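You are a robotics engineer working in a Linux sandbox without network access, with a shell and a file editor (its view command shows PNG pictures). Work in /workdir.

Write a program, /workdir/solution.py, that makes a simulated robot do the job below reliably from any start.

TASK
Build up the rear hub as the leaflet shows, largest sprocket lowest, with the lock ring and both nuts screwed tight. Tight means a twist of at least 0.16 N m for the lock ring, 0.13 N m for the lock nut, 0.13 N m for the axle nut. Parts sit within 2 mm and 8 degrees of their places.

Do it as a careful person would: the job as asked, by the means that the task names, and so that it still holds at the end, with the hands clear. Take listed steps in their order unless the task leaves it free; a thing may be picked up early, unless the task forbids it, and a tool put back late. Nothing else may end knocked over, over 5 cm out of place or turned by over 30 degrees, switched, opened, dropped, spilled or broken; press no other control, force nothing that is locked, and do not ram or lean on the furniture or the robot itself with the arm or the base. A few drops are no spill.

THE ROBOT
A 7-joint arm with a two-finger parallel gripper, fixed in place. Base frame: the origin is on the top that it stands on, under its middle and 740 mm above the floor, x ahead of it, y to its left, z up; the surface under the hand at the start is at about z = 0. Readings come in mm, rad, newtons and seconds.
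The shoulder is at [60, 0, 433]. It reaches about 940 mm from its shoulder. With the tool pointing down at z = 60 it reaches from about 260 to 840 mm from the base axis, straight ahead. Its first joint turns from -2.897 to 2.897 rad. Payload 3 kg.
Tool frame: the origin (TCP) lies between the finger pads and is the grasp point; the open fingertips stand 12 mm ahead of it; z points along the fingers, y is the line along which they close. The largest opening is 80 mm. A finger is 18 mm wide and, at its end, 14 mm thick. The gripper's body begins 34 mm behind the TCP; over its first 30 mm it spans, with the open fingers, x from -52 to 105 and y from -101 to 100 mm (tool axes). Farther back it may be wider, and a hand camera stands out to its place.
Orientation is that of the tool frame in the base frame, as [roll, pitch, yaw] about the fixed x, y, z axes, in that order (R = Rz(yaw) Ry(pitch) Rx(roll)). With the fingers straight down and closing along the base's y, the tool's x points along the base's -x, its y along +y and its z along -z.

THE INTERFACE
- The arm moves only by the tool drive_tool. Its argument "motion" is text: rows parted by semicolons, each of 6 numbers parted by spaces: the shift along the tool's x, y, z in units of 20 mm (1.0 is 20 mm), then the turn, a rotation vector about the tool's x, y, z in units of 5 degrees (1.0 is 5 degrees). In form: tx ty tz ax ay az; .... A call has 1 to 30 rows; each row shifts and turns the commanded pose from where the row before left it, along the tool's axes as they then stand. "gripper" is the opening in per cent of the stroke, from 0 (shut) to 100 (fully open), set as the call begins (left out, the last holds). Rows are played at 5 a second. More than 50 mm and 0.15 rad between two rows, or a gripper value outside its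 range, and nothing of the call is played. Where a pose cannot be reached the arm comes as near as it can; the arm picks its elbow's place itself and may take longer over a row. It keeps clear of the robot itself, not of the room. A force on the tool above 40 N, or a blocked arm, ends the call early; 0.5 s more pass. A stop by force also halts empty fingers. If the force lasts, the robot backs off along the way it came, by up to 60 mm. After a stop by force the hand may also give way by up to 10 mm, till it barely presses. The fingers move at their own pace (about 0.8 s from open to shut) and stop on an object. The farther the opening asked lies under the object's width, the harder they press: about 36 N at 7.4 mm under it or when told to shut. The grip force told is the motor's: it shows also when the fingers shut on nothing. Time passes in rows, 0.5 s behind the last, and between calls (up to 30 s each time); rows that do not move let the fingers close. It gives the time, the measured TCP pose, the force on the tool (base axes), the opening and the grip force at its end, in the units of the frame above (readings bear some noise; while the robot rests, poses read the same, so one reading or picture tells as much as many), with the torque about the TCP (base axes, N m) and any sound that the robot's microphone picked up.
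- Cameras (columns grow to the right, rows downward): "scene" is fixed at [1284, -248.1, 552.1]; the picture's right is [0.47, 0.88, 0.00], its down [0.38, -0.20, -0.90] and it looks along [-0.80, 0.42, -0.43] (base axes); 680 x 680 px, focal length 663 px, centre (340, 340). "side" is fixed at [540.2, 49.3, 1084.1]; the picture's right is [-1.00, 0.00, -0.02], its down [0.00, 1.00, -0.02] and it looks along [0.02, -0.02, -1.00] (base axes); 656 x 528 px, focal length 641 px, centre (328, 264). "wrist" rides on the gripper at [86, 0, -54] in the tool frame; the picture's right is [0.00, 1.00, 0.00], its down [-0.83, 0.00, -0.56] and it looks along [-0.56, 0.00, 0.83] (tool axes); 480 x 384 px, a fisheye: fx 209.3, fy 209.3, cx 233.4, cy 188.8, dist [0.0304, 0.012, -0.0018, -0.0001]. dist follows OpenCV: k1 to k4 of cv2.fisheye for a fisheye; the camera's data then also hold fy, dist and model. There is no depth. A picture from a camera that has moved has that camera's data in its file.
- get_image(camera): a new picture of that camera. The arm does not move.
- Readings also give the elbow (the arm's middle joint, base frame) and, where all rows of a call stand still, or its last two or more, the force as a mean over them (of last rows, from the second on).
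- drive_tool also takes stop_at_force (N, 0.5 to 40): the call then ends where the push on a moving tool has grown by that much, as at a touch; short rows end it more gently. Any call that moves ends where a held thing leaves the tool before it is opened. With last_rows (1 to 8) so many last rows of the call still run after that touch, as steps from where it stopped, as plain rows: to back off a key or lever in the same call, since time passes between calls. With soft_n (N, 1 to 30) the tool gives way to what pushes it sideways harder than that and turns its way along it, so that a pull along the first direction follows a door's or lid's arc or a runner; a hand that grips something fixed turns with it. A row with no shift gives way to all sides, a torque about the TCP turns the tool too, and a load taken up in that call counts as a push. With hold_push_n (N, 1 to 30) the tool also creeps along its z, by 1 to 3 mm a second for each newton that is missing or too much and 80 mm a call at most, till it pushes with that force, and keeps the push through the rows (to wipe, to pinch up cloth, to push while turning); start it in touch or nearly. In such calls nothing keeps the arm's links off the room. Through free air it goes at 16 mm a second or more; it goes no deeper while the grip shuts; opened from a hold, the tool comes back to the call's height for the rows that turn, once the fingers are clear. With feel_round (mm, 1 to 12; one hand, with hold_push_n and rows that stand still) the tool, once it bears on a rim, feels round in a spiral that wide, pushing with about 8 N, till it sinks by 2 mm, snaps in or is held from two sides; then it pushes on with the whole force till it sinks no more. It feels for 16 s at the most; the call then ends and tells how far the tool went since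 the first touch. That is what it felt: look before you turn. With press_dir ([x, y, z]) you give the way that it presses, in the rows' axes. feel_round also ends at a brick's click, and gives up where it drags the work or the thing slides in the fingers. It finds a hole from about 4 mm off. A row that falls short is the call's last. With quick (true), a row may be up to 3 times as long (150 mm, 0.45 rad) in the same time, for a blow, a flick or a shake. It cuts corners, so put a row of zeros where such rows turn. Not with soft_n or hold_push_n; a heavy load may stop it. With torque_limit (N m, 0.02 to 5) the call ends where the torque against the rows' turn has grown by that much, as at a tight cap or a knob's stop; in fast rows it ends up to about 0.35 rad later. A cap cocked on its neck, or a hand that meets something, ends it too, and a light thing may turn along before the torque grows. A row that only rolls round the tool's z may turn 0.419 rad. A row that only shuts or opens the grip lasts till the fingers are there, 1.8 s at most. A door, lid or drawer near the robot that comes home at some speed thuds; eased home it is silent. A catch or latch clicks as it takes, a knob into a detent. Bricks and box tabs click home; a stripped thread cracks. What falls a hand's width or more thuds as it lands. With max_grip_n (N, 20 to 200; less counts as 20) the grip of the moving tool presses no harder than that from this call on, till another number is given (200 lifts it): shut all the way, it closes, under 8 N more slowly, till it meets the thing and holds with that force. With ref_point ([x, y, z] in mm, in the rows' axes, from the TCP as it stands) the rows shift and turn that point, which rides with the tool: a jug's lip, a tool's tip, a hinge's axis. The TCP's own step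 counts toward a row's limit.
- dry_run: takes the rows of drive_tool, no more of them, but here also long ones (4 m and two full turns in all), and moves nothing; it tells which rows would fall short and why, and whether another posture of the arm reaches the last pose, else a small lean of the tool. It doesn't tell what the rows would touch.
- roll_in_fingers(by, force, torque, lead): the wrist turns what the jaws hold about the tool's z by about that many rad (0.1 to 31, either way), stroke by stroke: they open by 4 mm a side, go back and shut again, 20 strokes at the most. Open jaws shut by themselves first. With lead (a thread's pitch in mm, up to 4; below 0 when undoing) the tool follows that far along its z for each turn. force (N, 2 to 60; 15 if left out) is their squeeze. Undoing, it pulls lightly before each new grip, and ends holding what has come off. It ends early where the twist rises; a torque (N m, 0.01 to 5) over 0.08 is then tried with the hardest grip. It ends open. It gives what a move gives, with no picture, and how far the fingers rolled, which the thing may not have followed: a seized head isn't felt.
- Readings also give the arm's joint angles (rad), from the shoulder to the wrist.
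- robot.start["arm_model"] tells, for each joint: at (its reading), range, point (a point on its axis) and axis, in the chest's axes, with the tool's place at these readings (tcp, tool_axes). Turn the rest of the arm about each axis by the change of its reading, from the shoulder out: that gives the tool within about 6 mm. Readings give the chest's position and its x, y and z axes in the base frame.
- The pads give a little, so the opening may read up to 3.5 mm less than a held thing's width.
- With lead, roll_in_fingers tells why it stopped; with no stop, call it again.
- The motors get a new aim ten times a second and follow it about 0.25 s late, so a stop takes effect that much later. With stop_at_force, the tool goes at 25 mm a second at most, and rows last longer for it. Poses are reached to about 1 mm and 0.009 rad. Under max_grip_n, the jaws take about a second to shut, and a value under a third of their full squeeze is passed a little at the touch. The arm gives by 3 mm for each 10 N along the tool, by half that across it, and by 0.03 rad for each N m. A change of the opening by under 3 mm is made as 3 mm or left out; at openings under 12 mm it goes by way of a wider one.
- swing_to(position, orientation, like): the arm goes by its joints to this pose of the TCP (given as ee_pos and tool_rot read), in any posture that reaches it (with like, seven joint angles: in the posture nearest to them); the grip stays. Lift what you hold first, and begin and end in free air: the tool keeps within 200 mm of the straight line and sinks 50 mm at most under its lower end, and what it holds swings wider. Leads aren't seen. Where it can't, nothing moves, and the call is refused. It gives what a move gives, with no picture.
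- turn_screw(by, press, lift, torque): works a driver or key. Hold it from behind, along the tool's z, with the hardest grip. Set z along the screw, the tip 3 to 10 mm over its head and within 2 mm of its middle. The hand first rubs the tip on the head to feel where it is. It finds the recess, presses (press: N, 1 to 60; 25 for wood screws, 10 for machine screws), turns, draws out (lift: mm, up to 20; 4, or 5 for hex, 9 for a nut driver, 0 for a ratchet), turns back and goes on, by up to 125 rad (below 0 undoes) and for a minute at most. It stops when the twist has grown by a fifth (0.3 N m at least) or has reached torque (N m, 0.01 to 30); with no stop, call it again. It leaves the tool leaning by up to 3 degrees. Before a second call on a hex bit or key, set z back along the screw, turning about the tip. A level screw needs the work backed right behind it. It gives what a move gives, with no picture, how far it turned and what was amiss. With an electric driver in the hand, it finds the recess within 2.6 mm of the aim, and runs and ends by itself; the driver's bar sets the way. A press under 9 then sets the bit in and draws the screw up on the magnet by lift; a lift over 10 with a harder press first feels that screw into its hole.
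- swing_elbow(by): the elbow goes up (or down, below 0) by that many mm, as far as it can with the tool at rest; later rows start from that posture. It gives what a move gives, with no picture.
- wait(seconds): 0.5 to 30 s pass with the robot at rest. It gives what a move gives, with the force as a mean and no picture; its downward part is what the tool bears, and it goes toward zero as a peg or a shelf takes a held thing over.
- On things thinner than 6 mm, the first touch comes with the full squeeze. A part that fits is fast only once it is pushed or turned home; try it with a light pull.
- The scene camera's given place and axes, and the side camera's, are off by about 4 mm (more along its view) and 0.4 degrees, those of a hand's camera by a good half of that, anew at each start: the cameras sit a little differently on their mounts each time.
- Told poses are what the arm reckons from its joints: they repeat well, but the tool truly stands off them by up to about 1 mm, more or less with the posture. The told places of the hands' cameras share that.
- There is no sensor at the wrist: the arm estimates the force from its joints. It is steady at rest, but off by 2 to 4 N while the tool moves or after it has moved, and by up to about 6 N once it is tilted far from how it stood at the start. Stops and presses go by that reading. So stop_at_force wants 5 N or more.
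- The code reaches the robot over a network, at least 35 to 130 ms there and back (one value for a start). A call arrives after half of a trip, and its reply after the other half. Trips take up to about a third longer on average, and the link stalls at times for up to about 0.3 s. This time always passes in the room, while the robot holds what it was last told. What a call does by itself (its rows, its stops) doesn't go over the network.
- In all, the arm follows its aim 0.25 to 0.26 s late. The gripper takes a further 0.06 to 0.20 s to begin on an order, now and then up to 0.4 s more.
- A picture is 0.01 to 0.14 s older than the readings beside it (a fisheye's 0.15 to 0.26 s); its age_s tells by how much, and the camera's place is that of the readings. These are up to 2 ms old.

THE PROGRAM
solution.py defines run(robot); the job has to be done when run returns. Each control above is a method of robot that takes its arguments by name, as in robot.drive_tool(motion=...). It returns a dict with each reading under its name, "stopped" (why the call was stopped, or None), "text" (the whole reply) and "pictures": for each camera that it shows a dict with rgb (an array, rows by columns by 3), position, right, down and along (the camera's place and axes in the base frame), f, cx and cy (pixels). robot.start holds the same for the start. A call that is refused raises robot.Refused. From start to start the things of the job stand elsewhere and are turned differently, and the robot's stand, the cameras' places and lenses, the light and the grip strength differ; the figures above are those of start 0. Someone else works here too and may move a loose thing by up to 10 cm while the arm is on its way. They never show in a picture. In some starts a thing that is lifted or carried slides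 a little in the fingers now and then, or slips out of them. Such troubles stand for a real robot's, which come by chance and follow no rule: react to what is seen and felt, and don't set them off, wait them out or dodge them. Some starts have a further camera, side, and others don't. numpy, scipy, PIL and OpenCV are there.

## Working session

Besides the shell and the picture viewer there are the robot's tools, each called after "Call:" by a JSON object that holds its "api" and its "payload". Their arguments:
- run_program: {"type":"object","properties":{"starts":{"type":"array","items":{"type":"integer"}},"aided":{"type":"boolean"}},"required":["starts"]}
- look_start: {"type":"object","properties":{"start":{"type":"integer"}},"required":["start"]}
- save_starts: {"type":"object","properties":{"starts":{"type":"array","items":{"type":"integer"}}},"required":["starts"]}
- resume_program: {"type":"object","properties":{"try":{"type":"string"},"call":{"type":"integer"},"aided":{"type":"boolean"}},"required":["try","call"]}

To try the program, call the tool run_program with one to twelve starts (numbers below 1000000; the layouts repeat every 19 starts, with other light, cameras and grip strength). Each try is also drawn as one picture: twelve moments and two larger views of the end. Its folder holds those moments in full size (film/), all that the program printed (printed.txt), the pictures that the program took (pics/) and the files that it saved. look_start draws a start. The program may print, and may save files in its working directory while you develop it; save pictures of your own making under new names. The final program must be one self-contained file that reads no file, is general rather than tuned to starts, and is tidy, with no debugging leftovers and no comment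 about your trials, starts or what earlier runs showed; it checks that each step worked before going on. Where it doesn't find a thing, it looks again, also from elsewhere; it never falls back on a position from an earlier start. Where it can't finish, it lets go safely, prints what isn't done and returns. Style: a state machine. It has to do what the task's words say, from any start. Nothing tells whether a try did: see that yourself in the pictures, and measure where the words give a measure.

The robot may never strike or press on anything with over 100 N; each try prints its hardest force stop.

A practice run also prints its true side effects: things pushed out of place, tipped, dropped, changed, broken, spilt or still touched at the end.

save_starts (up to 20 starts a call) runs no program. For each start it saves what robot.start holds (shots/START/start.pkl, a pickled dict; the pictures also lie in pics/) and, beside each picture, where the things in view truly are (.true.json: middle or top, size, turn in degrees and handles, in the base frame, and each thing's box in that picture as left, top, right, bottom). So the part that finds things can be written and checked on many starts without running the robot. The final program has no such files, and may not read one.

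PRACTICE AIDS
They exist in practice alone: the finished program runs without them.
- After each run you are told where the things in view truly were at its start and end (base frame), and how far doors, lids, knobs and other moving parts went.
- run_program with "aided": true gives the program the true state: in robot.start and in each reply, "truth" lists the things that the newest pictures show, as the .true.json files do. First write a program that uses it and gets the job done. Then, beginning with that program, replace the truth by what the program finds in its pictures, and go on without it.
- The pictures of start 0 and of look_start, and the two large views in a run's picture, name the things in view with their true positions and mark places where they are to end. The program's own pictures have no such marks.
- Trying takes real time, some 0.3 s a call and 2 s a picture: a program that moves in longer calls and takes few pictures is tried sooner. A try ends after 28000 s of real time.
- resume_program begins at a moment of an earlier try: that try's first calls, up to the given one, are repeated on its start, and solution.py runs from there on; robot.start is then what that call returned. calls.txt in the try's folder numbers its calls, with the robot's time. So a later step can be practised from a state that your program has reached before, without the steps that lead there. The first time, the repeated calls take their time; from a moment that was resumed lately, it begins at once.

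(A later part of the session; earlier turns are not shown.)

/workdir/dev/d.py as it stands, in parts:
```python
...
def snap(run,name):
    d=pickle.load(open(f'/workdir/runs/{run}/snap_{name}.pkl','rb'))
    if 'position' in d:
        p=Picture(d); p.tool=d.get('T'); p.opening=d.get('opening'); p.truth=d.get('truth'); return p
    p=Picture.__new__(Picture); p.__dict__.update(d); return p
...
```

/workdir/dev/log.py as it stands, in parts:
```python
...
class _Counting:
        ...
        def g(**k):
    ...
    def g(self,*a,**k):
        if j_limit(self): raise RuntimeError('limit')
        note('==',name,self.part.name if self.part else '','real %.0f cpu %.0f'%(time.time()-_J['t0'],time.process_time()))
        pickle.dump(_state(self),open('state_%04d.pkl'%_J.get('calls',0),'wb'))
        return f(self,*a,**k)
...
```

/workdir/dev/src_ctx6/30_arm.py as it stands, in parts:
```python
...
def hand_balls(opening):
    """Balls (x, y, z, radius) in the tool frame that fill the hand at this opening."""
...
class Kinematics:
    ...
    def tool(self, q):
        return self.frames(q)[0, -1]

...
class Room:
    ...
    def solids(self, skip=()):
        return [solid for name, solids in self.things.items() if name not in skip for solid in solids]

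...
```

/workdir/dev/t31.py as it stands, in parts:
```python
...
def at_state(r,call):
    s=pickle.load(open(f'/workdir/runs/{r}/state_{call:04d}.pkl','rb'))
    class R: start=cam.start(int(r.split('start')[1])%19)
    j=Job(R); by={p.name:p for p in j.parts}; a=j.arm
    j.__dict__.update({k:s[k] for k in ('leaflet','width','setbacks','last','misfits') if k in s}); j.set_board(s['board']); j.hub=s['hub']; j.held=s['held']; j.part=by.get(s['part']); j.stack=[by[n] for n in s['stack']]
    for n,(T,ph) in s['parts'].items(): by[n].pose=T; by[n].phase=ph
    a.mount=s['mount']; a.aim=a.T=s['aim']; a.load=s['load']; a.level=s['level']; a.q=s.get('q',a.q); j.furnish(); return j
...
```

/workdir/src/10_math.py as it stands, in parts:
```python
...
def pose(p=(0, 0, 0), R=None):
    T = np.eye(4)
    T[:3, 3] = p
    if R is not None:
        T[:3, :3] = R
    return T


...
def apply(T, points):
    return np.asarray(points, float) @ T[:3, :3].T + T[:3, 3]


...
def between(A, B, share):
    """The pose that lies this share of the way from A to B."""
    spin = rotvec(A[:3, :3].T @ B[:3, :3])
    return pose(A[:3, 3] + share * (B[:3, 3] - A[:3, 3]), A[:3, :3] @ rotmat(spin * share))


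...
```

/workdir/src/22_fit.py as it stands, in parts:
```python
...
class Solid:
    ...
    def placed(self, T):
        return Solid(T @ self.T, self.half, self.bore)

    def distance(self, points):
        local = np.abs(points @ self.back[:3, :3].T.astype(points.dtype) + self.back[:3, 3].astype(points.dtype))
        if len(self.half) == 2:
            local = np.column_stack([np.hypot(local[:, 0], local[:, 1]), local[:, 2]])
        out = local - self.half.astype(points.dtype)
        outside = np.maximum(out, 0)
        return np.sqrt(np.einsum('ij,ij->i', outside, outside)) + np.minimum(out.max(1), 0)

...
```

```bash
cd /workdir && cat src/22_fit.py dev/d.py
```

```text
# ---------------------------------------------------------------- shapes and their edges in pictures

class Solid:
    """A box (three half sizes) or a tube (radius, half height and bore)."""

    def __init__(self, T, half, bore=0.0):
        self.T, self.half, self.bore = T, np.array(half, float), bore
        self.back = inverse(T)

    def placed(self, T):
        return Solid(T @ self.T, self.half, self.bore)

    def distance(self, points):
        local = np.abs(points @ self.back[:3, :3].T.astype(points.dtype) + self.back[:3, 3].astype(points.dtype))
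        if len(self.half) == 2:
            local = np.column_stack([np.hypot(local[:, 0], local[:, 1]), local[:, 2]])
        out = local - self.half.astype(points.dtype)
        outside = np.maximum(out, 0)
        return np.sqrt(np.einsum('ij,ij->i', outside, outside)) + np.minimum(out.max(1), 0)

    def hides(self, points, eye, margin=0.0):
        """Whether the solid, grown by the margin, lies between each point and the eye."""
        a = apply(self.back, points)
        d = apply(self.back, eye) - a + 1e-9
        half = self.half + margin
        slabs = slice(2, 3) if len(half) == 2 else slice(0, 3)
        size = half[-1] if len(half) == 2 else half
        t = np.stack([(-size - a[:, slabs]) / d[:, slabs], (size - a[:, slabs]) / d[:, slabs]])
        low, high = np.maximum(t.min(0).max(1), 0), np.minimum(t.max(0).min(1), 1)
        if len(half) == 3:
            return low < high
        a, d = a[:, :2], d[:, :2]
        nearest = np.clip(-(a * d).sum(1) / (d * d).sum(1), low, high)
        radius = [np.linalg.norm(a + d * s[:, None], axis=1) for s in (nearest, low, high)]
        return (low < high) & (radius[0] < half[0]) & (np.maximum(radius[1], radius[2]) > self.bore - margin)


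def tube(radius, low, high, bore=0.0):
    return Solid(pose((0, 0, (low + high) / 2)), (radius, (high - low) / 2), bore)


def box(low, high):
    return Solid(pose(np.add(low, high) / 2), np.subtract(high, low) / 2)


def hidden(points, eye, solids, margin=0.0):
    out = np.zeros(len(points), bool)
    for solid in solids:
        out |= solid.hides(points, eye, margin)
    return out


class Shape:
    """The sharp edges and round walls of a thing, and the solids that fill it."""
    SPACING = 0.7

    def __init__(self, *solids):
        self.solids = list(solids)
        self.sharp = np.zeros((0, 4, 3))
        self.walls = []

    def _add(self, points, along, face, other_face):
        self.sharp = np.concatenate([self.sharp, np.stack(np.broadcast_arrays(points, along, face, other_face), 1)])

    def lathe(self, *profile):
        """A turned surface: (radius, height) points, with the material to the left of the way."""
        profile = np.array(profile, float)
        normals = unit(np.diff(profile, axis=0) @ [[0, -1], [1, 0]])
        for (r, z), before, after in zip(profile[1:], normals, normals[1:]):
            out = circle(1, 0, int(2 * np.pi * r / self.SPACING))
            self._add(out * r + EZ * z, np.cross(EZ, out), out * before[0] + EZ * before[1], out * after[0] + EZ * after[1])
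        self.walls += [(a, b, n) for a, b, n in zip(profile, profile[1:], normals) if n[0] > 0.5]
        return self

    def prism(self, outline, low, high, corners=False):
        """Upright walls on an outline, which runs anticlockwise round the material."""
        start = np.c_[np.asarray(outline, float)[:, :2], np.zeros(len(outline))]
        step = np.roll(start, -1, 0) - start
        length = np.linalg.norm(step, axis=1)
        ends = np.cumsum(length)
        s = np.arange(self.SPACING / 2, ends[-1], self.SPACING)
        i = np.searchsorted(ends, s)
        along = unit(step)
        out = np.cross(along, EZ)
        points = start[i] + along[i] * (s - ends[i] + length[i])[:, None]
        self._add(points + EZ * high, along[i], out[i], EZ)
        self._add(points + EZ * low, along[i], out[i], -EZ)
        if corners:
            heights = np.arange(low + self.SPACING, high, self.SPACING)[:, None] * EZ
            for corner, face, other_face in zip(start, out, np.roll(out, 1, 0)):
                self._add(corner + heights, EZ, face, other_face)
        return self

    def holes(self, count, ring, radius, low, high, first=0.0):
        for centre in circle(ring, 0, count) @ turn(EZ, first).T:
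            self.prism(centre + circle(radius, 0, 24)[::-1], low, high)
        return self

    def edges(self, eye):
        """Points and directions of the edges that face the eye, and which of them are outlines."""
        points, along = self.sharp[:, 0], self.sharp[:, 1]
        facing = (np.einsum('nfk,nk->nf', self.sharp[:, 2:], eye - points) > 0).sum(1)
        parts = [(points[facing > 0], along[facing > 0], facing[facing > 0] == 1)]
        far, bearing = np.hypot(*eye[:2]) + 1e-9, np.degrees(np.arctan2(eye[1], eye[0]))
        for a, b, n in self.walls:
            cosine = (n[0] * a[0] - n[1] * (eye[2] - a[1])) / (n[0] * far)
            share = np.arange(self.SPACING, np.linalg.norm(b - a), self.SPACING)[:, None] / np.linalg.norm(b - a)
            for side in (-1, 1) if abs(cosine) < 1 else ():
                out = heading(bearing + side * np.degrees(np.arccos(cosine)))
                p, q = out * a[0] + EZ * a[1], out * b[0] + EZ * b[1]
                parts.append((p + share * (q - p), np.tile(unit(q - p), (len(share), 1)), np.ones(len(share), bool)))
        points, along, outline = (np.concatenate(column) for column in zip(*parts))
        seen = ~hidden(points, eye, self.solids, -0.4)
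        return points[seen], along[seen], outline[seen]


def picture_hand(picture):
    """The solids of the hand that a wrist picture shows."""
    solids = [box((-24, -104, -80), (24, 104, -33))]
    for side in (-1, 1):
        for x, y0, y1, z0, z1 in ((9.5, 0, 15, -6, 12.5), (11, 3, 21, -14, -4), (11, 8, 28, -34, -12)):
            y = sorted((side * (picture.opening / 2 + y0), side * (picture.opening / 2 + y1)))
            solids.append(box((-x, y[0], z0), (x, y[1], z1)))
    return [solid.placed(picture.tool) for solid in solids]


class Sight:
    """A shape in a picture; place(x) is its pose for the parameters x."""

    def __init__(self, picture, shape, place, blockers=()):
        self.picture, self.shape, self.place = picture, shape, place
        self.blockers = list(blockers) + picture_hand(picture)

    def samples(self, x, most):
        """Visible edge points (shape frame), their pixels and the edges' normals there."""
        T, picture = self.place(x), self.picture
        points, along, outline = self.shape.edges(apply(np.linalg.inv(T), picture.eye))
        world = apply(T, points)
        pixels = picture.project(world)
        along = picture.project(apply(T, points + along * Shape.SPACING)) - pixels
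        length = np.linalg.norm(along, axis=1) * picture.holds(pixels)
        pitch = max(1.5, length.sum() / most)
        keep = np.flatnonzero(np.diff(np.cumsum(length) // pitch, prepend=0) > 0)
        keep = keep[~hidden(world[keep], picture.eye, self.blockers, 0.8)]
        return points[keep], pixels[keep], unit(along[keep]) @ [[0, 1], [-1, 0]], outline[keep]

    def measure(self, x, spread, reach, most):
        """How each edge point moves with the parameters, and the edges found across it."""
        points, pixels, normals, outline = self.samples(x, most)
        moves = [self.picture.project(apply(self.place(x + 0.01 * step), points)) - pixels for step in np.diag(spread)]
        slope = np.einsum('pnk,nk->np', moves, normals) / 0.01
        offsets, strength = self.picture.edges_across(pixels, normals, reach)
        return slope, offsets, strength, np.where(outline, 1.0, 0.6)


class Fit:
    """The parameters at which the sights' edges lie best on the pictures' edges.

    x are the parameters, error their uncertainty, score the share of the edges that was found and
    support the number of edge points that was found."""

    def __init__(self, sights, spread, x=None, search=1500, rounds=3, most=700):
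        self.sights, self.spread, self.most = sights, np.array(spread, float), most
        self.prior = np.zeros(len(spread)) if x is None else np.array(x, float)
        self.x = self.prior.copy()
        self.score, self.support, self.error = 0.0, 0.0, self.spread
        if search:
            self._search(search)
        for width in (1.3, 0.9, 0.7, 0.7)[-rounds - 1:]:
            found = self._measure(4)
            if len(found[0]) < 8:
                return
            self.x = self.x + self._climb(found, np.zeros(len(spread)), [width] * 4) * self.spread
        slope, offsets, strength, weight = self._measure(3)
        near = (strength * np.exp(-0.5 * (offsets / 0.7) ** 2)).max(1) * weight
        self.support, self.score = near.sum(), near.sum() / max(weight.sum(), 8)
        self.error = self.spread * np.sqrt(np.diag(np.linalg.inv(self._normal_matrix(slope, near))))

    def _measure(self, reach):
        found = [sight.measure(self.x, self.spread, reach, self.most) for sight in self.sights]
        return [np.concatenate(column) for column in zip(*found)]

    def _normal_matrix(self, slope, weight):
        return slope.T @ (slope * weight[:, None]) + np.eye(len(self.x))

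    def _climb(self, found, step, widths):
        slope, offsets, strength, weight = found
        rows = np.arange(len(slope))
        for width in widths:
            near = strength * np.exp(-0.5 * ((offsets - (slope @ step)[:, None]) / width) ** 2)
            best = near.argmax(1)
            w = near[rows, best] * weight
            pull = slope.T @ (w * offsets[rows, best]) - (self.x - self.prior) / self.spread
            step = np.linalg.solve(self._normal_matrix(slope, w), pull)
        return step

    def _search(self, count):
        slope = self._measure(2)[0]
        if len(slope) < 8:
            return
        swing = np.percentile(np.linalg.norm(slope, axis=1), 80)
        found = self._measure(int(np.clip(2.5 * swing + 2, 4, 24)))
        slope, offsets, strength, weight = (column[::1 + len(slope) // 300] for column in found)

        def merit(steps, width):
            misses = (offsets - (steps @ slope.T)[..., None]).astype(np.float32) / width
            return (strength * np.maximum(1 - misses * misses / 4, 0)).max(2) @ weight / weight.sum() - 0.004 * (steps ** 2).sum(1)

        steps = RNG.normal(0, 1, (count, len(self.x))) * RNG.uniform(0, 1, (count, 1)) ** 0.3
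        width = float(np.clip(swing / 4, 0.9, 1.8))
        steps = steps[np.argsort(-merit(steps, width))[:12]]
        steps = np.array([self._climb(found, step, np.linspace(width, 0.8, 6)) for step in steps])
        self.x = self.x + steps[np.argmax(merit(steps, 0.7))] * self.spread
import sys,os,glob,pickle,cv2,numpy as np
sys.path.insert(0,'/workdir/dev')
from mont import mont
np.set_printoptions(precision=2,suppress=True,linewidth=200)
for f in sorted(glob.glob('/workdir/src/*.py')): exec(compile(open(f).read(),f,'exec'))
def snap(run,name):
    d=pickle.load(open(f'/workdir/runs/{run}/snap_{name}.pkl','rb'))
    if 'position' in d:
        p=Picture(d); p.tool=d.get('T'); p.opening=d.get('opening'); p.truth=d.get('truth'); return p
    p=Picture.__new__(Picture); p.__dict__.update(d); return p
def rect(pic,T,w,h,res):
    u=(np.arange(int(w*res))+.5)/res-w/2; v=h/2-(np.arange(int(h*res))+.5)/res
    P=apply(T,np.stack(np.broadcast_arrays(u[None,:],v[:,None],0.),-1))
    uv=pic.project(P).astype(np.float32)
    return cv2.remap(pic.rgb,uv[...,0],uv[...,1],cv2.INTER_CUBIC)
def gam(x,g=.6): return (255*(x/255.)**g).astype(np.uint8)
def grid(im,w,h,res,st=10,o=(0,0)):
    im=im.copy()
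    for y in np.arange(np.ceil((o[1]-h/2)/st)*st,o[1]+h/2,st):
        r=int((h/2-(y-o[1]))*res); im[r:r+1,::4]=(0,255,255); cv2.putText(im,'%g'%y,(0,r),0,.4,(255,255,0))
    for x in np.arange(np.ceil((o[0]-w/2)/st)*st,o[0]+w/2,st):
        c=int((x-o[0]+w/2)*res); im[::4,c:c+1]=(0,255,255); cv2.putText(im,'%g'%x,(c,10),0,.4,(255,255,0))
    return im
def zoom(pic,P,half,k,pts=None,g=1):
    c=pic.project(P); M=np.array([[k,0,k*half-k*c[0]],[0,k,k*half-k*c[1]]],float)
    im=gam(cv2.warpAffine(pic.rgb,M,(int(2*half*k),)*2,flags=cv2.INTER_CUBIC),g)
    if pts is not None and len(pts):
        for u in np.round((pic.project(pts)-c+half)*k).astype(int).reshape(-1,2):
            if 0<=u[0]<im.shape[1] and 0<=u[1]<im.shape[0]: im[u[1],u[0]]=(0,255,0)
    return im
def show(ims,cols=4,scale=1,labels=None): mont(ims,'/workdir/v/m.png',cols,scale,labels)
if os.path.exists('/workdir/v/m.png'): os.remove('/workdir/v/m.png')
def overlay(fit,half=None,size=400,g=.7,which=None):
    out=[]
    for s in fit.sights if which is None else [fit.sights[i] for i in which]:
        pts,pix,n,o=s.samples(fit.x,1500)
        if not len(pix): out.append(np.zeros((size,size,3),np.uint8)); continue
        c=(pix.min(0)+pix.max(0))/2; h=half or (pix.max(0)-pix.min(0)).max()/2+6; k=size/2/h
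        im=gam(cv2.warpAffine(s.picture.rgb,np.array([[k,0,k*h-k*c[0]],[0,k,k*h-k*c[1]]],float),(size,size),flags=cv2.INTER_CUBIC),g)
        off,st=s.picture.edges_across(pix,n,3); near=(st*np.exp(-.5*(off/.7)**2)).max(1)
        for u,w in zip(np.round((pix-c+h)*k).astype(int),near):
            if 0<=u[0]<size and 0<=u[1]<size: im[u[1],u[0]]=(0,255,0) if w>.35 else (255,0,255)
        out.append(im)
    return out
def step6(x): return pose(x[:3],rotmat(np.radians(x[3:6])))
def scale(r,z=1,y=None): return np.diag([r,r if y is None else y,z,1.])
def rectangle(x,y): return [(-x,-y),(x,-y),(x,y),(-x,y)]
def pics14():
    x=pickle.load(open('/workdir/v/cal14.pkl','rb')); out={}
    for run in ('010_start14','004_start14'):
        for f in sorted(glob.glob(f'/workdir/runs/{run}/snap_*.pkl')):
            n=os.path.basename(f)[5:-4]; p=snap(run,n)
            if p.dist is None: continue
            p.T=p.T@step6(x[:6]); p.opening=p.opening or 80; out[n]=p
    return out,pose((520+x[6],75+x[7],0))
def fitview(run,nums,which=-1,half=None,size=400,g=.7,centre=None):
    """overlay of logged fits (same picture) """
    sets=[pickle.load(open(f'/workdir/runs/{run}/fit_{n:04d}.pkl','rb'))[which] for n in nums]
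    pic=snap(run,sets[0][0]); pix=np.vstack([s[1][0] for s in sets]); n=np.vstack([s[1][1] for s in sets])
    p0=sets[0][1][0]
    c=(p0.min(0)+p0.max(0))/2 if centre is None else np.array(centre,float); h=half or (p0.max(0)-p0.min(0)).max()/2+6; k=size/2/h
    im=gam(cv2.warpAffine(pic.rgb,np.array([[k,0,k*h-k*c[0]],[0,k,k*h-k*c[1]]],float),(size,size),flags=cv2.INTER_CUBIC),g)
    off,st=pic.edges_across(pix,n,3); near=(st*np.exp(-.5*(off/.7)**2)).max(1)
    for u,w in zip(np.round((pix-c+h)*k).astype(int),near):
        if 0<=u[0]<size and 0<=u[1]<size: cv2.circle(im,tuple(map(int,u)),size//500,(0,255,0) if w>.35 else (255,0,255),-1)
    return im
```

```bash
cd /workdir && for d in runs/020*/ runs/018*/ runs/017*/ runs/019*/; do [ -f $d/log.txt ] && { echo "$d tr=$(grep -c TROUBLE $d/log.txt) left=$(grep -c 'left the tool' $d/log.txt) $(grep -E 'TROUBLE' $d/log.txt | head -1 | cut -c1-110) | $(grep ' == ' $d/log.txt | tail -1 | cut -c1-60)"; }; done; python dev/flow.py 020 | cut -c1-220
```

```text
runs/020_start57/ tr=0 left=1  | 1563.9 c711 == finish axle nut real 2740 cpu 184 
runs/020_start58/ tr=12 left=2  998.8 c558 TROUBLE row 1 steps farther than a row can; nothing moved  | 3066.8 c935 == finish axle nut real 6923 cpu 277 
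runs/020_start61/ tr=3 left=4  544.1 c367 TROUBLE the arm was stopped: stopped in row 3: the held thing left the tool; the commanded pose is | 1822.1 c879 == finish axle nut real 3163 cpu 239 
runs/020_start63/ tr=5 left=0  893.6 c527 TROUBLE row 1 steps farther than a row can; nothing moved  | 1639.6 c774 == finish axle nut real 2703 cpu 251 
runs/020_start64/ tr=1 left=2   31.6 c23 TROUBLE the arm was stopped: stopped in row 5: the held thing left the tool; the commanded pose is  |   36.8 c28 == finish spoke guard real 36 cpu 7 
runs/020_start65/ tr=2 left=4  585.9 c415 TROUBLE the arm was stopped: stopped in row 5: the held thing left the tool; the commanded pose is | 1730.3 c832 == finish axle nut real 2929 cpu 279 
runs/020_start68/ tr=7 left=0  448.6 c306 TROUBLE out of reach  |  455.6 c312 == finish 16 tooth sprocket real 479 cpu 47 
runs/020_start70/ tr=7 left=0  396.6 c285 TROUBLE out of reach  |  403.7 c291 == finish 16 tooth sprocket real 416 cpu 45 
runs/020_start71/ tr=8 left=2   58.2 c41 TROUBLE the arm was stopped: stopped in row 3: the held thing left the tool; the commanded pose is  |  811.0 c462 == finish 16 tooth sprocket real 1418 cpu 89 
runs/020_start72/ tr=7 left=0  375.4 c266 TROUBLE the 18 tooth sprocket is not in the hand  |  437.7 c320 == finish 18 tooth sprocket real 497 cpu 65 
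runs/020_start74/ tr=9 left=4  156.0 c110 TROUBLE the arm was stopped: stopped in row 4: the held thing left the tool; the commanded pose is | 1632.8 c901 == finish lock nut real 2029 cpu 434 
runs/020_start75/ tr=2 left=1  398.7 c274 TROUBLE the 18 tooth sprocket is not in the hand  | 1664.8 c773 == finish axle nut real 2953 cpu 219 
runs/018_start38/ tr=1 left=1  862.8 c380 TROUBLE the lock nut lies out of reach  | 1140.3 c490 == scan lock nut real 1802 cpu 454 
runs/018_start40/ tr=0 left=0  |  908.8 c287 == finish axle nut real 1639 cpu 143 
runs/018_start41/ tr=0 left=1  |  943.9 c301 == finish axle nut real 1621 cpu 141 
runs/018_start43/ tr=0 left=0  |  907.9 c288 == finish axle nut real 1729 cpu 152 
runs/018_start44/ tr=7 left=0  444.3 c172 TROUBLE the axle sleeve lies out of reach  |  964.5 c409 == finish axle sleeve real 1453 cpu 375 
runs/018_start45/ tr=0 left=0  | 1038.8 c350 == finish axle nut real 1791 cpu 197 
runs/018_start47/ tr=0 left=0  |  921.9 c281 == finish axle nut real 1623 cpu 132 
runs/018_start48/ tr=0 left=1  |  856.0 c254 == finish axle nut real 1522 cpu 125 
runs/018_start50/ tr=7 left=0  424.1 c168 TROUBLE the arm finds no way to its goal  |  469.2 c235 == finish axle sleeve real 1051 cpu 127 
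runs/018_start53/ tr=5 left=0  259.4 c89 TROUBLE the dust seal lies out of reach  |  958.9 c381 == scan dust seal real 1540 cpu 436 
runs/018_start54/ tr=0 left=1  |  950.7 c299 == finish axle nut real 1654 cpu 137 
runs/018_start56/ tr=0 left=0  |  857.5 c249 == finish axle nut real 1572 cpu 135 
runs/017_start20/ tr=0 left=1  |  728.2 c248 == try_axle washer real 1044 cpu 99 
runs/017_start24/ tr=0 left=0  |  327.5 c120 == take_upright dust seal real 434 cpu 99 
runs/017_start37/ tr=0 left=0  |  319.5 c123 == try_axle dust seal real 402 cpu 88 
runs/019_start50/ tr=0 left=0  | 
# 020_start57
# 020_start58
  dust seal: s scan s tu [c558 row 1 steps farther than a r] s tu [c576 row 1 steps farther than a r] s tu [c592 row 1 steps farther than a r] s tu [c609 row 1 steps farther than a r] s tu [c634 SLIP] on
  axle nut: tu on sc sc sc sc sc [c880 does not go home] [c890 does not go home] [c899 does not go home] [c908 does not go home] [c917 does not go home] [c926 does not go home] [c935 does not go home]
# 020_start61
  14 tooth : tc [c367 SLIP] tc tr
  dust seal: tu TS UP tu [c595 SLIP] on pda pda pda [c637 does not go home] s scan s tu on
# 020_start63
  axle slee: s tu TS [c527 row 1 steps farther than a r] s tu TS [c540 row 1 steps farther than a r] s tu TS [c554 row 1 steps farther than a r] s tu TS [c567 row 1 steps farther than a r] s tu TS [c580 the arm was stopp
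# 020_start64
  spoke gua: pp [c23 SLIP]
# 020_start65
  12 tooth : tc tr [c415 SLIP]
  axle slee: tu TS UP tu [c616 SLIP] s tu on
# 020_start68
  16 tooth : tc tr [c306 out of reach] tr [c307 out of reach] tr [c308 out of reach] tr [c309 out of reach] tr [c310 out of reach] tr [c311 out of reach] tr [c312 out of reach]
# 020_start70
  16 tooth : tc tr [c285 out of reach] tr [c286 out of reach] tr [c287 out of reach] tr [c288 out of reach] tr [c289 out of reach] tr [c290 out of reach] tr [c291 out of reach]
# 020_start71
  spoke gua: pp tp [c41 SLIP]
  16 tooth : tc tr [c333 does not go on] tr [c360 does not go on] tr [c388 does not go on] tr [c416 does not go on] tr [c444 does not go on] tr [c453 is not in the hand] tr [c462 is not in the hand]
# 020_start72
  18 tooth : tc tr [c266 is not in the hand] tr [c275 is not in the hand] tr [c284 is not in the hand] tr [c293 is not in the hand] tr [c302 is not in the hand] tr [c311 is not in the hand] tr [c320 is not in the hand]
# 020_start74
  24 tooth : pp [c110 SLIP] pp tp
  lock ring: s scan s tu TS [c482 SLIP] s scan s tu TS UP tu on sc
  lock nut: tu TS UP tu TS UP tu TS UP tu TS UP tu TS UP [c737 does not stand where it was ] s tu TS UP [c765 does not stand where it was ] s tu TS UP [c793 does not stand where it was ] s tu TS UP [c821 does not stand w
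# 020_start75
  18 tooth : tc tr [c274 is not in the hand] tr
  axle nut: s scan s tu [c725 row 1 steps farther than a r] s tu on sc
```

```bash
cd /workdir && cp -r src dev/src_ctx7 && grep -h -E " (board|calibration) x" runs/02[0-3]*/log.txt runs/018*/log.txt | sed -E 's/.* (board|calibration) .* score ([0-9.]+) sup.*/\1 \2/' | sort | awk '{a[$1]=a[$1]" "$2} END{for(k in a) print k, a[k]}'; grep -n -E "slot|stand_in_slot" runs/023*/log.txt | grep "==" | cut -c1-110; sed -n 1,25p runs/023_start95/log.txt | cut -c1-200
```

```text
board  0.39 0.39 0.40 0.41 0.43 0.44 0.45 0.45 0.46 0.46 0.46 0.47 0.47 0.47 0.48 0.48 0.48 0.49 0.49 0.49 0.49 0.50 0.50 0.50 0.51 0.51 0.51 0.51 0.52 0.53 0.53 0.53 0.53 0.53 0.53 0.54 0.54 0.54 0.55 0.56 0.57 0.58 0.59 0.60
calibration  0.42 0.49 0.49 0.50 0.52 0.52 0.53 0.53 0.54 0.54 0.55 0.55 0.57 0.58 0.58 0.58 0.59 0.60 0.60 0.60 0.60 0.60 0.60 0.60 0.61 0.61 0.61 0.61 0.61 0.61 0.61 0.61 0.62 0.62 0.62 0.62 0.62 0.62 0.62 0.63 0.63 0.63 0.63 0.65
runs/023_start90/log.txt:91: 178.4 c105 == stand_in_slot 28 tooth sprocket real 187 cpu 50 
runs/023_start90/log.txt:140: 248.8 c147 == stand_in_slot 28 tooth sprocket real 253 cpu 52 
runs/023_start90/log.txt:197: 323.9 c192 == stand_in_slot 28 tooth sprocket real 320 cpu 54 
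runs/023_start91/log.txt:569:1037.0 c625 == stand_in_slot 12 tooth sprocket real 1199 cpu 226 
runs/023_start91/log.txt:576:1047.5 c628 == stand_in_slot 12 tooth sprocket real 1215 cpu 235 
runs/023_start91/log.txt:583:1055.8 c630 == stand_in_slot 12 tooth sprocket real 1229 cpu 242 
runs/023_start91/log.txt:636:1144.3 c677 == stand_in_slot 12 tooth sprocket real 1331 cpu 251 
runs/023_start91/log.txt:643:1146.9 c679 == stand_in_slot 12 tooth sprocket real 1335 cpu 252 
runs/023_start91/log.txt:650:1149.5 c681 == stand_in_slot 12 tooth sprocket real 1339 cpu 254 
runs/023_start91/log.txt:657:1152.1 c683 == stand_in_slot 12 tooth sprocket real 1343 cpu 255 
runs/023_start91/log.txt:664:1154.7 c685 == stand_in_slot 12 tooth sprocket real 1347 cpu 257 
runs/023_start91/log.txt:671:1157.3 c687 == stand_in_slot 12 tooth sprocket real 1351 cpu 259 
runs/023_start92/log.txt:94: 189.4 c108 == stand_in_slot 28 tooth sprocket real 194 cpu 50 
runs/023_start92/log.txt:144: 257.1 c148 == stand_in_slot 28 tooth sprocket real 248 cpu 52 
runs/023_start92/log.txt:290: 586.5 c321 == stand_in_slot 24 tooth sprocket real 611 cpu 165 
runs/023_start94/log.txt:241: 425.9 c279 == stand_in_slot 18 tooth sprocket real 431 cpu 67 
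runs/023_start94/log.txt:299: 509.1 c327 == stand_in_slot 18 tooth sprocket real 514 cpu 71 
runs/023_start94/log.txt:613:1129.6 c651 == stand_in_slot 14 tooth sprocket real 1338 cpu 271 
   0.0 c0 == survey  real 0 cpu 0 
   3.2 c2   pic 1 wrist  db [0. 0. 0.] 
   3.2 c2 board x[ 6.29 -3.74 -0.    1.79] err[0.11 0.09 0.01 0.07] score 0.51 sup 564  #1
   3.2 c2 == calibrate  real 4 cpu 2 
   9.4 c6   pic 2 wrist  db [ 0.24 -0.38  0.24] 
  11.1 c8   pic 3 wrist  db [ 0.01 -0.45  0.1 ] 
  12.8 c10   pic 4 wrist  db [ 0.4  -0.47  0.04] 
  14.5 c12   pic 5 wrist  db [ 0.2  -0.56  0.11] 
  14.5 c12 calibration x[-2.68 -1.05 -0.02 -0.47 -1.22 -2.27 -2.72 -0.12  0.01 -0.1 ] err[0.03 0.04 0.2  0.23 0.36 0.15 0.2  0.03 0.13 0.19] score 0.61 sup 2926  #2
  14.5 c12 leaflet x[ 0.51  8.95  0.78 -0.12] err[0.13 0.19 0.07 0.14] score 0.90 sup 403  #3
  14.5 c12 == next_part  real 18 cpu 5 
  14.5 c12 == fetch spoke guard real 18 cpu 5 
  14.5 c12 == pinch_plate spoke guard real 18 cpu 5 
  23.1 c16   pic 6 wrist TRUE-guess [-0.81 -0.59  0.02] z 71 yaw 0 (guess -0.2) tilt 90 db [ 0.18 -0.45  0.33] 
  24.6 c18   pic 7 wrist TRUE-guess [-0.81 -0.59  0.02] z 71 yaw 0 (guess -0.2) tilt 90 db [ 0.24 -0.55  0.04] 
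  24.6 c18 fit spoke guard 0.70 x[-0.77 -0.86  0.29  0.04  0.   -0.1 ] err[0.06 0.07 0.04 0.07 0.06 0.17] score 0.70 sup 758 of 1 []  #4
  27.8 c20 settle [-0.2   0.28 -0.12] 0.25 
  29.6 c21 gripped 1.50 41.10 [ 0.06  0.08 55.73] 
  34.6 c24 DROP spoke guard lift 
  34.6 c24 TROUBLE dropped on purpose 
  34.6 c24 == recover spoke guard real 32 cpu 6 
  37.6 c27 == locate spoke guard real 33 cpu 6 
  37.6 c27 == search_disc spoke guard real 33 cpu 6 
  39.8 c29   pic 8 wrist TRUE-guess [-174.51   94.96  -56.98] z 71 yaw 0 (guess -0.2) tilt 90 db [ 0.48 -0.31  0.19] 
  44.6 c32   pic 9 wrist TRUE-guess [-174.51   94.96  -56.98] z 71 yaw 0 (guess -0.2) tilt 90 db [ 0.37 -0.47  0.19] 
```

```bash
cd /workdir && sed -n 25,75p runs/023_start95/log.txt | cut -c1-210; sed -n 88,112p runs/023_start90/log.txt | cut -c1-160
```

```text
  44.6 c32   pic 9 wrist TRUE-guess [-174.51   94.96  -56.98] z 71 yaw 0 (guess -0.2) tilt 90 db [ 0.37 -0.47  0.19] 
  46.2 c34   pic 10 wrist TRUE-guess [-174.51  103.96  -56.98] z 71 yaw -1 (guess -0.2) tilt 88 db [ 0.34 -0.68 -0.09] 
  46.2 c34 fit spoke guard 0.42 x[ 0.29 -0.78  0.49 -0.56  0.12  0.53] err[0.08 0.08 0.1  0.13 0.17 0.17] score 0.42 sup 242 of 9 [0.41 0.41 0.28 0.26]  #5
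  46.2 c34 fit spoke guard 0.47 x[-0.01 -0.29  0.57  0.75  0.21  0.2 ] err[0.05 0.05 0.06 0.07 0.1  0.11] score 0.47 sup 639 of 3 [0.31 0.31]  #6
  46.2 c34 disc at 0.47 [-174.62   93.94   69.97] tilt 90.15 
  46.2 c34 == fetch spoke guard real 55 cpu 13 
  46.2 c34 == pinch_plate spoke guard real 55 cpu 13 
  58.1 c38   pic 11 wrist TRUE-guess [-0.18  9.47  1.05] z 71 yaw -1 (guess 0.2) tilt 88 db [ 0.38 -0.39  0.23] 
  59.6 c40   pic 12 wrist TRUE-guess [-0.18  9.47  1.05] z 71 yaw -1 (guess 0.2) tilt 88 db [ 0.48 -0.49  0.13] 
  59.6 c40 fit spoke guard 0.14 x[-0.76 -0.19  1.14 -1.02 -0.21  0.57] err[0.16 0.17 0.08 0.15 0.13 0.36] score 0.14 sup 151 of 1 []  #7
  59.6 c40 TROUBLE the spoke guard is not where it was 
  59.6 c40 == recover spoke guard real 62 cpu 14 
  62.8 c43 == locate spoke guard real 64 cpu 14 
  62.8 c43 == search_disc spoke guard real 64 cpu 14 
  67.6 c47   pic 13 wrist TRUE-guess [-174.51  103.96  -56.98] z 71 yaw -1 (guess -0.2) tilt 88 db [ 0.52 -0.33  0.4 ] 
  73.1 c50   pic 14 wrist TRUE-guess [-163.51   53.96  -55.98] z 72 yaw 2 (guess -0.2) tilt 95 db [ 0.52 -0.74  0.15] 
  74.7 c52   pic 15 wrist TRUE-guess [-165.51   60.96  -56.98] z 71 yaw 3 (guess -0.2) tilt 88 db [ 0.31 -0.92  0.18] 
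  74.7 c52 fit spoke guard 0.34 x[ 2.57 -5.66  6.67 -3.26  2.27  3.89] err[0.2  0.12 0.07 0.09 0.1  0.42] score 0.34 sup 201 of 15 [0.34 0.33 0.32 0.32]  #8
  74.7 c52 fit spoke guard 0.34 x[ 0.16 -0.12  0.   -0.01  0.01  0.73] err[0.14 0.08 0.04 0.06 0.06 0.27] score 0.34 sup 474 of 3 [0.33 0.33]  #9
  74.7 c52 disc at 0.34 [-172.29   87.3    63.99] tilt 86.98 
  74.7 c52 == search_disc spoke guard real 85 cpu 22 
  84.2 c54   pic 16 wrist TRUE-guess [-165.51   60.96  -56.98] z 71 yaw 3 (guess -0.2) tilt 88 db [ 0.21 -0.55  0.23] 
  86.5 c56   pic 17 wrist TRUE-guess [-165.51   56.96  -56.98] z 71 yaw 2 (guess -0.2) tilt 92 db [ 0.32 -0.83  0.47] 
  94.7 c62   pic 18 wrist TRUE-guess [-165.51   56.96  -56.98] z 71 yaw 2 (guess -0.2) tilt 92 db [ 0.27 -0.53  0.27] 
  96.7 c64   pic 19 wrist TRUE-guess [-165.51   56.96  -56.98] z 71 yaw 2 (guess -0.2) tilt 92 db [ 0.6  -0.62 -0.02] 
  96.7 c64 fit spoke guard 0.55 x[-2.17 -0.71 -1.36  0.29 -0.91  4.9 ] err[0.1  0.08 0.05 0.06 0.08 0.21] score 0.55 sup 431 of 21 [0.45 0.38 0.25 0.25]  #10
  96.7 c64 fit spoke guard 0.56 x[ 0.   -0.01  0.01  0.01  0.    0.04] err[0.06 0.05 0.03 0.04 0.05 0.14] score 0.56 sup 986 of 3 [0.4  0.38]  #11
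  96.7 c64 disc at 0.56 [-166.17   57.12   70.3 ] tilt 88.33 
  96.7 c64 == fetch spoke guard real 112 cpu 34 
  96.7 c64 == pinch_plate spoke guard real 112 cpu 34 
 110.3 c66   pic 20 wrist TRUE-guess [ 0.48 -0.68  0.72] z 71 yaw 2 (guess 2.4) tilt 92 db [ 0.22 -0.23  0.03] 
 111.8 c68   pic 21 wrist TRUE-guess [ 0.48 -0.68  0.72] z 71 yaw 2 (guess 2.4) tilt 92 db [ 0.24 -0.49 -0.04] 
 111.8 c68 fit spoke guard 0.70 x[ 0.4  -0.57  0.85 -0.    0.02 -0.3 ] err[0.09 0.07 0.05 0.07 0.07 0.21] score 0.70 sup 640 of 1 []  #12
 115.0 c70 settle [ 0.83 -0.08 -0.03] 0.32 
 116.8 c71 settle [-0.47  0.02 -0.13] 0.28 
 118.6 c72 settle [-0.37  0.02  0.67] 0.21 
 120.4 c73 settle [ 0.23  0.32 -0.73] 0.43 
 121.8 c74 gripped 1.50 41.50 [ 0.94 -0.21 55.43] 
 123.4 c75 == thread_plate spoke guard real 126 cpu 35 
 127.1 c78     swing_to the held thing left the tool; the commanded pose is now the measured one ['heard: thud']  
 128.5 c78 TROUBLE the arm was stopped: the held thing left the tool; the commanded pose is now the measured one 
 128.5 c78 == recover spoke guard real 132 cpu 36 
 131.7 c81 == locate spoke guard real 134 cpu 36 
 131.7 c81 == search_disc spoke guard real 134 cpu 36 
 133.7 c83   pic 22 wrist TRUE-guess [-139.51   95.96 -109.98] z 18 yaw 42 (guess -0.2) tilt 16 db [ 0.35 -0.59 -0.15] 
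 137.8 c86   pic 23 wrist TRUE-guess [-139.51   95.96 -109.98] z 18 yaw 42 (guess -0.2) tilt 16 db [ 0.16 -0.6   0.37] 
 145.4 c92   pic 24 wrist TRUE-guess [-139.51   95.96 -109.98] z 18 yaw 42 (guess -0.2) tilt 16 db [ 0.24 -0.29  0.16] 
 145.4 c92 fit spoke guard 0.83 x[ 0.02 -0.19 -0.42 -1.39  1.71 -6.61] err[0.08 0.07 0.14 0.22 0.26 0.13] score 0.83 sup 463 of 9 [0.83 0.5  0.13 0.11]  #13
 145.4 c92 fit spoke guard 0.83 x[-0.01  0.01 -0.   -0.   -0.01 -0.02] err[0.05 0.05 0.09 0.14 0.17 0.08] score 0.83 sup 1073 of 3 [0.5 0.5]  #14
 145.4 c92 disc at 0.83 [-139.44   94.97   18.06] tilt 16.36 
 145.4 c92 == fetch spoke guard real 158 cpu 44 
 175.7 c103 touch False [-0.73 -0.06  0.54] [-1.6, 0.9, 0.9] 
 177.1 c104 gripped 41.80 20.70 [-6.82 36.63  8.49] 
 178.4 c105 == carry 28 tooth sprocket real 187 cpu 50 
 178.4 c105 == stand_in_slot 28 tooth sprocket real 187 cpu 50 
 178.4 c106   pic 24 wrist TRUE-guess [0.19 0.05 0.16] z 80 yaw 2 (guess 2.1) tilt 19 db [-0.04 -0.1  -0.1 ] 
 178.4 c106 fit 28 tooth sprocket 0.73 x[-0.28  0.24  0.27 -0.41 -0.18 -0.18] err[0.05 0.05 0.13 0.17 0.25 0.06] score 0.73 sup 308 of 7 [0.73 0.73 0.47 0.46]  
 178.4 c106 held 0.73 [-0.28  0.24  0.27] [-0.41 -0.18 -0.18] 
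 192.5 c113 settle [ 0.05 -0.41  0.52] 0.23 
 194.2 c114 settle [-0.35  0.19  0.02] 0.40 
 196.0 c115 settle [-0.15  0.19 -0.08] 0.12 
 196.0 c116     drive_tool stopped in row 11: the force on the tool changed by as much as was asked; the commanded pose now lies on the row's line, as far along
 198.8 c116 slot 0 14.62 [-2.2, 0.5, 1.6] 41.80 
 200.6 c117 settle [-0.06  0.19  0.4 ] 0.12 
 200.6 c118     drive_tool stopped in row 4: the force on the tool changed by as much as was asked; the commanded pose now lies on the row's line, as far along 
 202.0 c118 slot 0.90 15.12 [-3.5, -0.4, 3.0] 41.80 
 203.8 c119 settle [-0.25  0.09  0.2 ] 0.12 
 203.8 c120     drive_tool stopped in row 4: the force on the tool changed by as much as was asked; the commanded pose now lies on the row's line, as far along 
 205.2 c120 slot -0.90 15.12 [-2.2, 0.3, 1.7] 41.80 
 207.0 c121 settle [-0.16 -0.11 -0.1 ] 0.12 
 207.0 c122     drive_tool stopped in row 4: the force on the tool changed by as much as was asked; the commanded pose now lies on the row's line, as far along 
 208.4 c122 slot 1.80 15.32 [-1.9, -0.3, 1.4] 41.40 
 210.2 c123 settle [-0.05 -0.51  0.3 ] 0.12 
 211.9 c124 settle [-0.45  0.79 -0.2 ] 0.12 
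 213.7 c125 settle [ 0.75 -0.11  0.6 ] 0.38 
 215.5 c126 settle [-0.75 -0.01 -0.1 ] 0.25 
```

```bash
cd /workdir && cat > dev/t60.py <<'E'
exec(open('/workdir/dev/t31.py').read().split("if __name__")[0])
r='023_start95'; j=at_state(r,27); g=j.parts[0]
home=j.board@g.home
prev=None
for n in range(8,20):
    p=snap(r,n); t=[t for t in p.truth if 'guard' in t['name']][0]
    T=pose(t['centre'],home[:3,:3]); s=g.solids[0].placed(T); b=hand_balls(p.opening)
    d=(s.distance(apply(p.tool,b[:,:3]))-b[:,3]).min()
    dm=None
    if prev is not None:
        s0=g.solids[0].placed(prev[1]); dm=min((s0.distance(apply(between(prev[0],p.tool,k),b[:,:3]))-b[:,3]).min() for k in np.linspace(0,1,20))
    print(n,p.tool[:3,3],t['centre'],round(d,1),dm); prev=(p.tool,T)
E
python dev/t60.py; sed -n 1,30p runs/021*77/log.txt runs/022*77/log.txt 2>/dev/null | cut -c1-170 | head -24; ls runs | tail -30 | tr '\n' ' '
```

```text
   0.0 c0 == survey  real 0 cpu 1 
   2.9 c2   pic 1 wrist  db [0. 0. 0.] 
   2.9 c2 board x[ 5.51  1.81  0.   -0.42] err[0.1  0.09 0.01 0.07] score 0.50 sup 567  #1
   2.9 c2 == calibrate  real 4 cpu 2 
  10.5 c6   pic 2 wrist  db [ 0.1   0.16 -0.2 ] 
  12.3 c8   pic 3 wrist  db [-0.01  0.21  0.3 ] 
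  14.1 c10   pic 4 wrist  db [ 0.35 -0.14  0.01] 
  15.8 c12   pic 5 wrist  db [ 0.61  0.31 -0.07] 
  15.8 c12 calibration x[ 3.85  1.98 -0.    0.41  0.53  1.57  1.31 -0.29  0.29  0.29] err[0.03 0.04 0.2  0.23 0.35 0.15 0.2  0.03 0.13 0.19] score 0.62 sup 2917  #2
  15.8 c12 leaflet x[ 8.62 19.24  4.33 -0.32] err[0.14 0.23 0.09 0.15] score 0.87 sup 354  #3
  15.8 c13   pic 6 scene  
  15.8 c13 == fetch spoke guard real 28 cpu 7 
  15.8 c13 == pinch_plate spoke guard real 28 cpu 7 
  25.6 c17   pic 7 wrist TRUE-guess [-0.39  0.22  0.  ] z 71 yaw 0 (guess -0.0) tilt 90 db [ 0.45  0.31 -0.09] 
  27.3 c19   pic 8 wrist TRUE-guess [-0.39  0.22  0.  ] z 71 yaw 0 (guess -0.0) tilt 90 db [0.33 0.12 0.3 ] 
  27.3 c19 spoke guard x[-0.15 -0.65 -0.04  0.09 -0.01 -0.  ] err[0.06 0.07 0.04 0.07 0.05 0.16] score 0.71 sup 773  #4
  30.6 c21 settle [-0.1   0.57  0.27] 0.14 
  32.4 c22 settle [ 0.1  -0.33 -0.43] 0.14 
  33.8 c23 gripped 1.50 35.90 [-0.31 -0.34 55.61] 
  43.9 c30   pic 9 wrist TRUE-guess [-179.38  107.24  -45.  ] z 83 yaw 2 (guess -0.0) tilt 78 db [ 0.45 -0.22  0.14] 
  46.9 c33   pic 10 wrist TRUE-guess [-179.38  107.24  -45.  ] z 83 yaw 2 (guess -0.0) tilt 78 db [ 0.33  0.08 -0.08] 
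  51.8 c37   pic 11 wrist TRUE-guess [-179.38  107.24  -45.  ] z 83 yaw 2 (guess -0.0) tilt 78 db [0.65 0.29 0.12] 
  51.8 c38   pic 12 scene TRUE-guess [-179.38  107.24  -45.  ] z 83 yaw 2 (guess -0.0) tilt 78 
  51.8 c38 DROP spoke guard lift from [-175.   94.  118.] home [-175.   95.   71.] -> ['[-179.  107.   83.] t78'] pics 9 
020_start63 020_start64 020_start65 020_start68 020_start70 020_start71 020_start72 020_start74 020_start75 021_start72 022_start76 022_start77 022_start78 022_start79 022_start80 022_start81 022_start82 022_start83 022_start84 022_start85 022_start86 022_start87 023_start88 023_start89 023_start90 023_start91 023_start92 023_start93 023_start94 023_start95 Traceback (most recent call last):
  File "/workdir/dev/t60.py", line 1, in <module>
    exec(open('/workdir/dev/t31.py').read().split("if __name__")[0])
    ~~~~^^^^^^^^^^^^^^^^^^^^^^^^^^^^^^^^^^^^^^^^^^^^^^^^^^^^^^^^^^^^
  File "<string>", line 1
    exec(open('/workdir/dev/t14.py').read().split("
                                                  ^
SyntaxError: unterminated string literal (detected at line 1)
```

```bash
cd /workdir && cat dev/t14.py | head -8; cat > dev/e.py <<'E'
exec(open('/workdir/dev/t31.py').read().split("\nif __name__")[0])
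E
sed -i '1s/.*/exec(open("\/workdir\/dev\/e.py").read())/' dev/t60.py; python dev/t60.py
```

```text
exec(open('/workdir/dev/d.py').read())
import cam
def note(*a): pass
def restore(r,p):
    class R: start=cam.start(int(r.split('start')[1])%19)
    j=Job(R); j.set_board(p.board); j.hub=p.hub; by={x.name:x for x in j.parts}
    for n,T in p.poses.items(): by[n].pose=T
    for n,ph in p.stack: by[n].phase=ph; j.stack.append(by[n])
8 [261.6 251.3 137.5] [346.0, 170.0, 71.0] 71.0 None
9 [343.7 142.4 136.7] [346.0, 170.0, 71.0] 16.9 -2.927493458045518
10 [343.7 254.  163.7] [346.0, 179.0, 71.0] 67.6 -2.0989325776403263
11 [360.4 234.6 156.2] [346.0, 179.0, 71.0] 36.3 36.327323793821016
12 [360.7 104.3 155.4] [346.0, 179.0, 71.0] 52.3 11.622921091458084
13 [262.3 250.1 138.1] [346.0, 179.0, 71.0] 62.3 1.3067171743752413
14 [367.9 140.9 138.2] [357.0, 129.0, 72.0] -2.7 -2.8537619930900746
15 [387.1 243.  163.4] [355.0, 136.0, 71.0] 81.3 -2.836545789963111
16 [325.3 299.8 116.6] [355.0, 136.0, 71.0] 127.6 81.28016216876638
17 [320.9 154.8 136.3] [355.0, 132.0, 71.0] 1.2 -2.849431305776875
18 [423.1 176.8 137.5] [355.0, 132.0, 71.0] 41.2 1.1505490925706
19 [387.  242.7 163.4] [355.0, 132.0, 71.0] 82.5 41.208749062531226
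```

```bash
cd /workdir && grep -h -E " hub x" runs/02[0-3]*/log.txt runs/018*/log.txt | sed -E 's/.* score ([0-9.]+) sup.*/\1/' | python -c "
import sys,numpy as np
a=np.array([float(x) for x in sys.stdin]); print(len(a),np.percentile(a,[0,.1,.5,1,2,5,10,50]))"; grep -E " hub x" runs/02[0-3]*/log.txt runs/018*/log.txt | awk '{for(i=1;i<=NF;i++) if($i=="score" && $(i+1)<0.33) print $0}' | cut -c1-150 | head -30
```

```text
1269 [0.24    0.24268 0.25    0.26    0.27    0.29    0.31    0.42   ]
runs/020_start57/log.txt: 235.1 c161 hub x[0.24 0.5  0.13 0.  ] err[0.05 0.09 0.21 0.5 ] score 0.30 sup 172  #33
runs/020_start57/log.txt: 235.1 c161 hub x[ 0.23  0.52  0.16 -0.02] err[0.05 0.09 0.21 4.  ] score 0.30 sup 172  #34
runs/020_start57/log.txt: 325.5 c222 hub x[-0.08  0.49  0.48  0.  ] err[0.05 0.08 0.21 0.5 ] score 0.31 sup 177  #47
runs/020_start57/log.txt: 325.5 c222 hub x[-0.08  0.49  0.49 -0.02] err[0.05 0.08 0.21 4.  ] score 0.31 sup 178  #48
runs/020_start57/log.txt: 469.2 c314 hub x[0.11 0.27 0.46 0.  ] err[0.06 0.08 0.24 0.5 ] score 0.32 sup 173  #75
runs/020_start57/log.txt: 469.2 c314 hub x[ 0.12  0.32  0.51 -0.04] err[0.06 0.08 0.24 4.  ] score 0.32 sup 173  #76
runs/020_start58/log.txt: 162.0 c113 hub x[-0.28  0.19  0.23  0.  ] err[0.11 0.13 0.36 0.5 ] score 0.26 sup 59  #23
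runs/020_start58/log.txt: 162.0 c113 hub x[-0.29  0.19  0.27 -0.01] err[0.11 0.13 0.36 4.  ] score 0.26 sup 59  #24
runs/020_start58/log.txt: 174.9 c121 hub x[ 0.08 -0.34  0.35  0.  ] err[0.1  0.11 0.35 0.5 ] score 0.30 sup 67  #26
runs/020_start58/log.txt: 174.9 c121 hub x[ 0.08 -0.33  0.35 -0.01] err[0.1  0.11 0.35 4.  ] score 0.30 sup 67  #27
runs/020_start61/log.txt: 435.9 c295 hub x[-0.04  0.14  1.19  0.  ] err[0.06 0.07 0.23 0.5 ] score 0.32 sup 185  #65
runs/020_start61/log.txt: 435.9 c295 hub x[-0.03  0.15  1.18 -0.01] err[0.06 0.07 0.23 4.  ] score 0.32 sup 184  #66
runs/020_start61/log.txt: 637.5 c425 hub x[-0.11  0.12  0.73  0.  ] err[0.07 0.08 0.24 0.5 ] score 0.29 sup 165  #103
runs/020_start61/log.txt: 637.5 c425 hub x[-0.1   0.13  0.72 -0.03] err[0.07 0.08 0.24 4.  ] score 0.29 sup 165  #104
runs/020_start63/log.txt: 133.9 c96 hub x[-0.05 -0.11  0.71  0.  ] err[0.07 0.07 0.2  0.5 ] score 0.32 sup 186  #19
runs/020_start63/log.txt: 133.9 c96 hub x[-0.06 -0.11  0.7  -0.02] err[0.07 0.07 0.2  4.  ] score 0.32 sup 186  #20
runs/020_start63/log.txt: 375.6 c270 hub x[ 0.   -0.13  0.69  0.  ] err[0.06 0.08 0.22 0.5 ] score 0.29 sup 165  #65
runs/020_start63/log.txt: 375.6 c270 hub x[ 0.01 -0.13  0.7  -0.02] err[0.06 0.08 0.22 4.  ] score 0.29 sup 166  #66
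runs/020_start63/log.txt: 440.5 c319 hub x[-0.08 -0.08  0.38  0.  ] err[0.06 0.08 0.25 0.5 ] score 0.31 sup 189  #83
runs/020_start63/log.txt: 440.5 c319 hub x[-0.08 -0.09  0.34 -0.02] err[0.06 0.08 0.25 4.  ] score 0.31 sup 188  #84
runs/020_start63/log.txt: 516.3 c375 hub x[ 0.02 -0.07  0.85  0.  ] err[0.06 0.07 0.24 0.5 ] score 0.32 sup 187  #100
runs/020_start63/log.txt: 516.3 c375 hub x[ 0.03 -0.06  0.84 -0.03] err[0.06 0.07 0.24 4.  ] score 0.32 sup 187  #101
runs/020_start65/log.txt: 552.1 c389 hub x[ 0.13 -0.32  0.38 -0.  ] err[0.07 0.08 0.24 0.5 ] score 0.29 sup 163  #99
runs/020_start65/log.txt: 552.1 c389 hub x[ 0.14 -0.33  0.39 -0.03] err[0.07 0.08 0.24 4.  ] score 0.29 sup 163  #100
runs/020_start68/log.txt: 224.6 c158 hub x[ 0.26 -0.13  0.75  0.  ] err[0.05 0.07 0.2  0.5 ] score 0.32 sup 186  #33
runs/020_start68/log.txt: 224.6 c158 hub x[ 0.26 -0.13  0.75 -0.01] err[0.05 0.07 0.2  4.  ] score 0.32 sup 187  #34
runs/020_start68/log.txt: 323.2 c224 hub x[ 0.82  0.41  0.48 -0.01] err[0.09 0.11 0.31 4.  ] score 0.32 sup 124  #45
runs/020_start68/log.txt: 325.6 c226 hub x[0.13 0.   0.69 0.  ] err[0.06 0.07 0.24 0.5 ] score 0.31 sup 192  #47
runs/020_start68/log.txt: 325.6 c226 hub x[ 0.13  0.02  0.69 -0.02] err[0.06 0.07 0.24 4.  ] score 0.31 sup 191  #48
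runs/020_start70/log.txt: 303.3 c217 hub x[ 0.28  0.05  0.35 -0.03] err[0.06 0.07 0.23 4.  ] score 0.32 sup 202  #48
```

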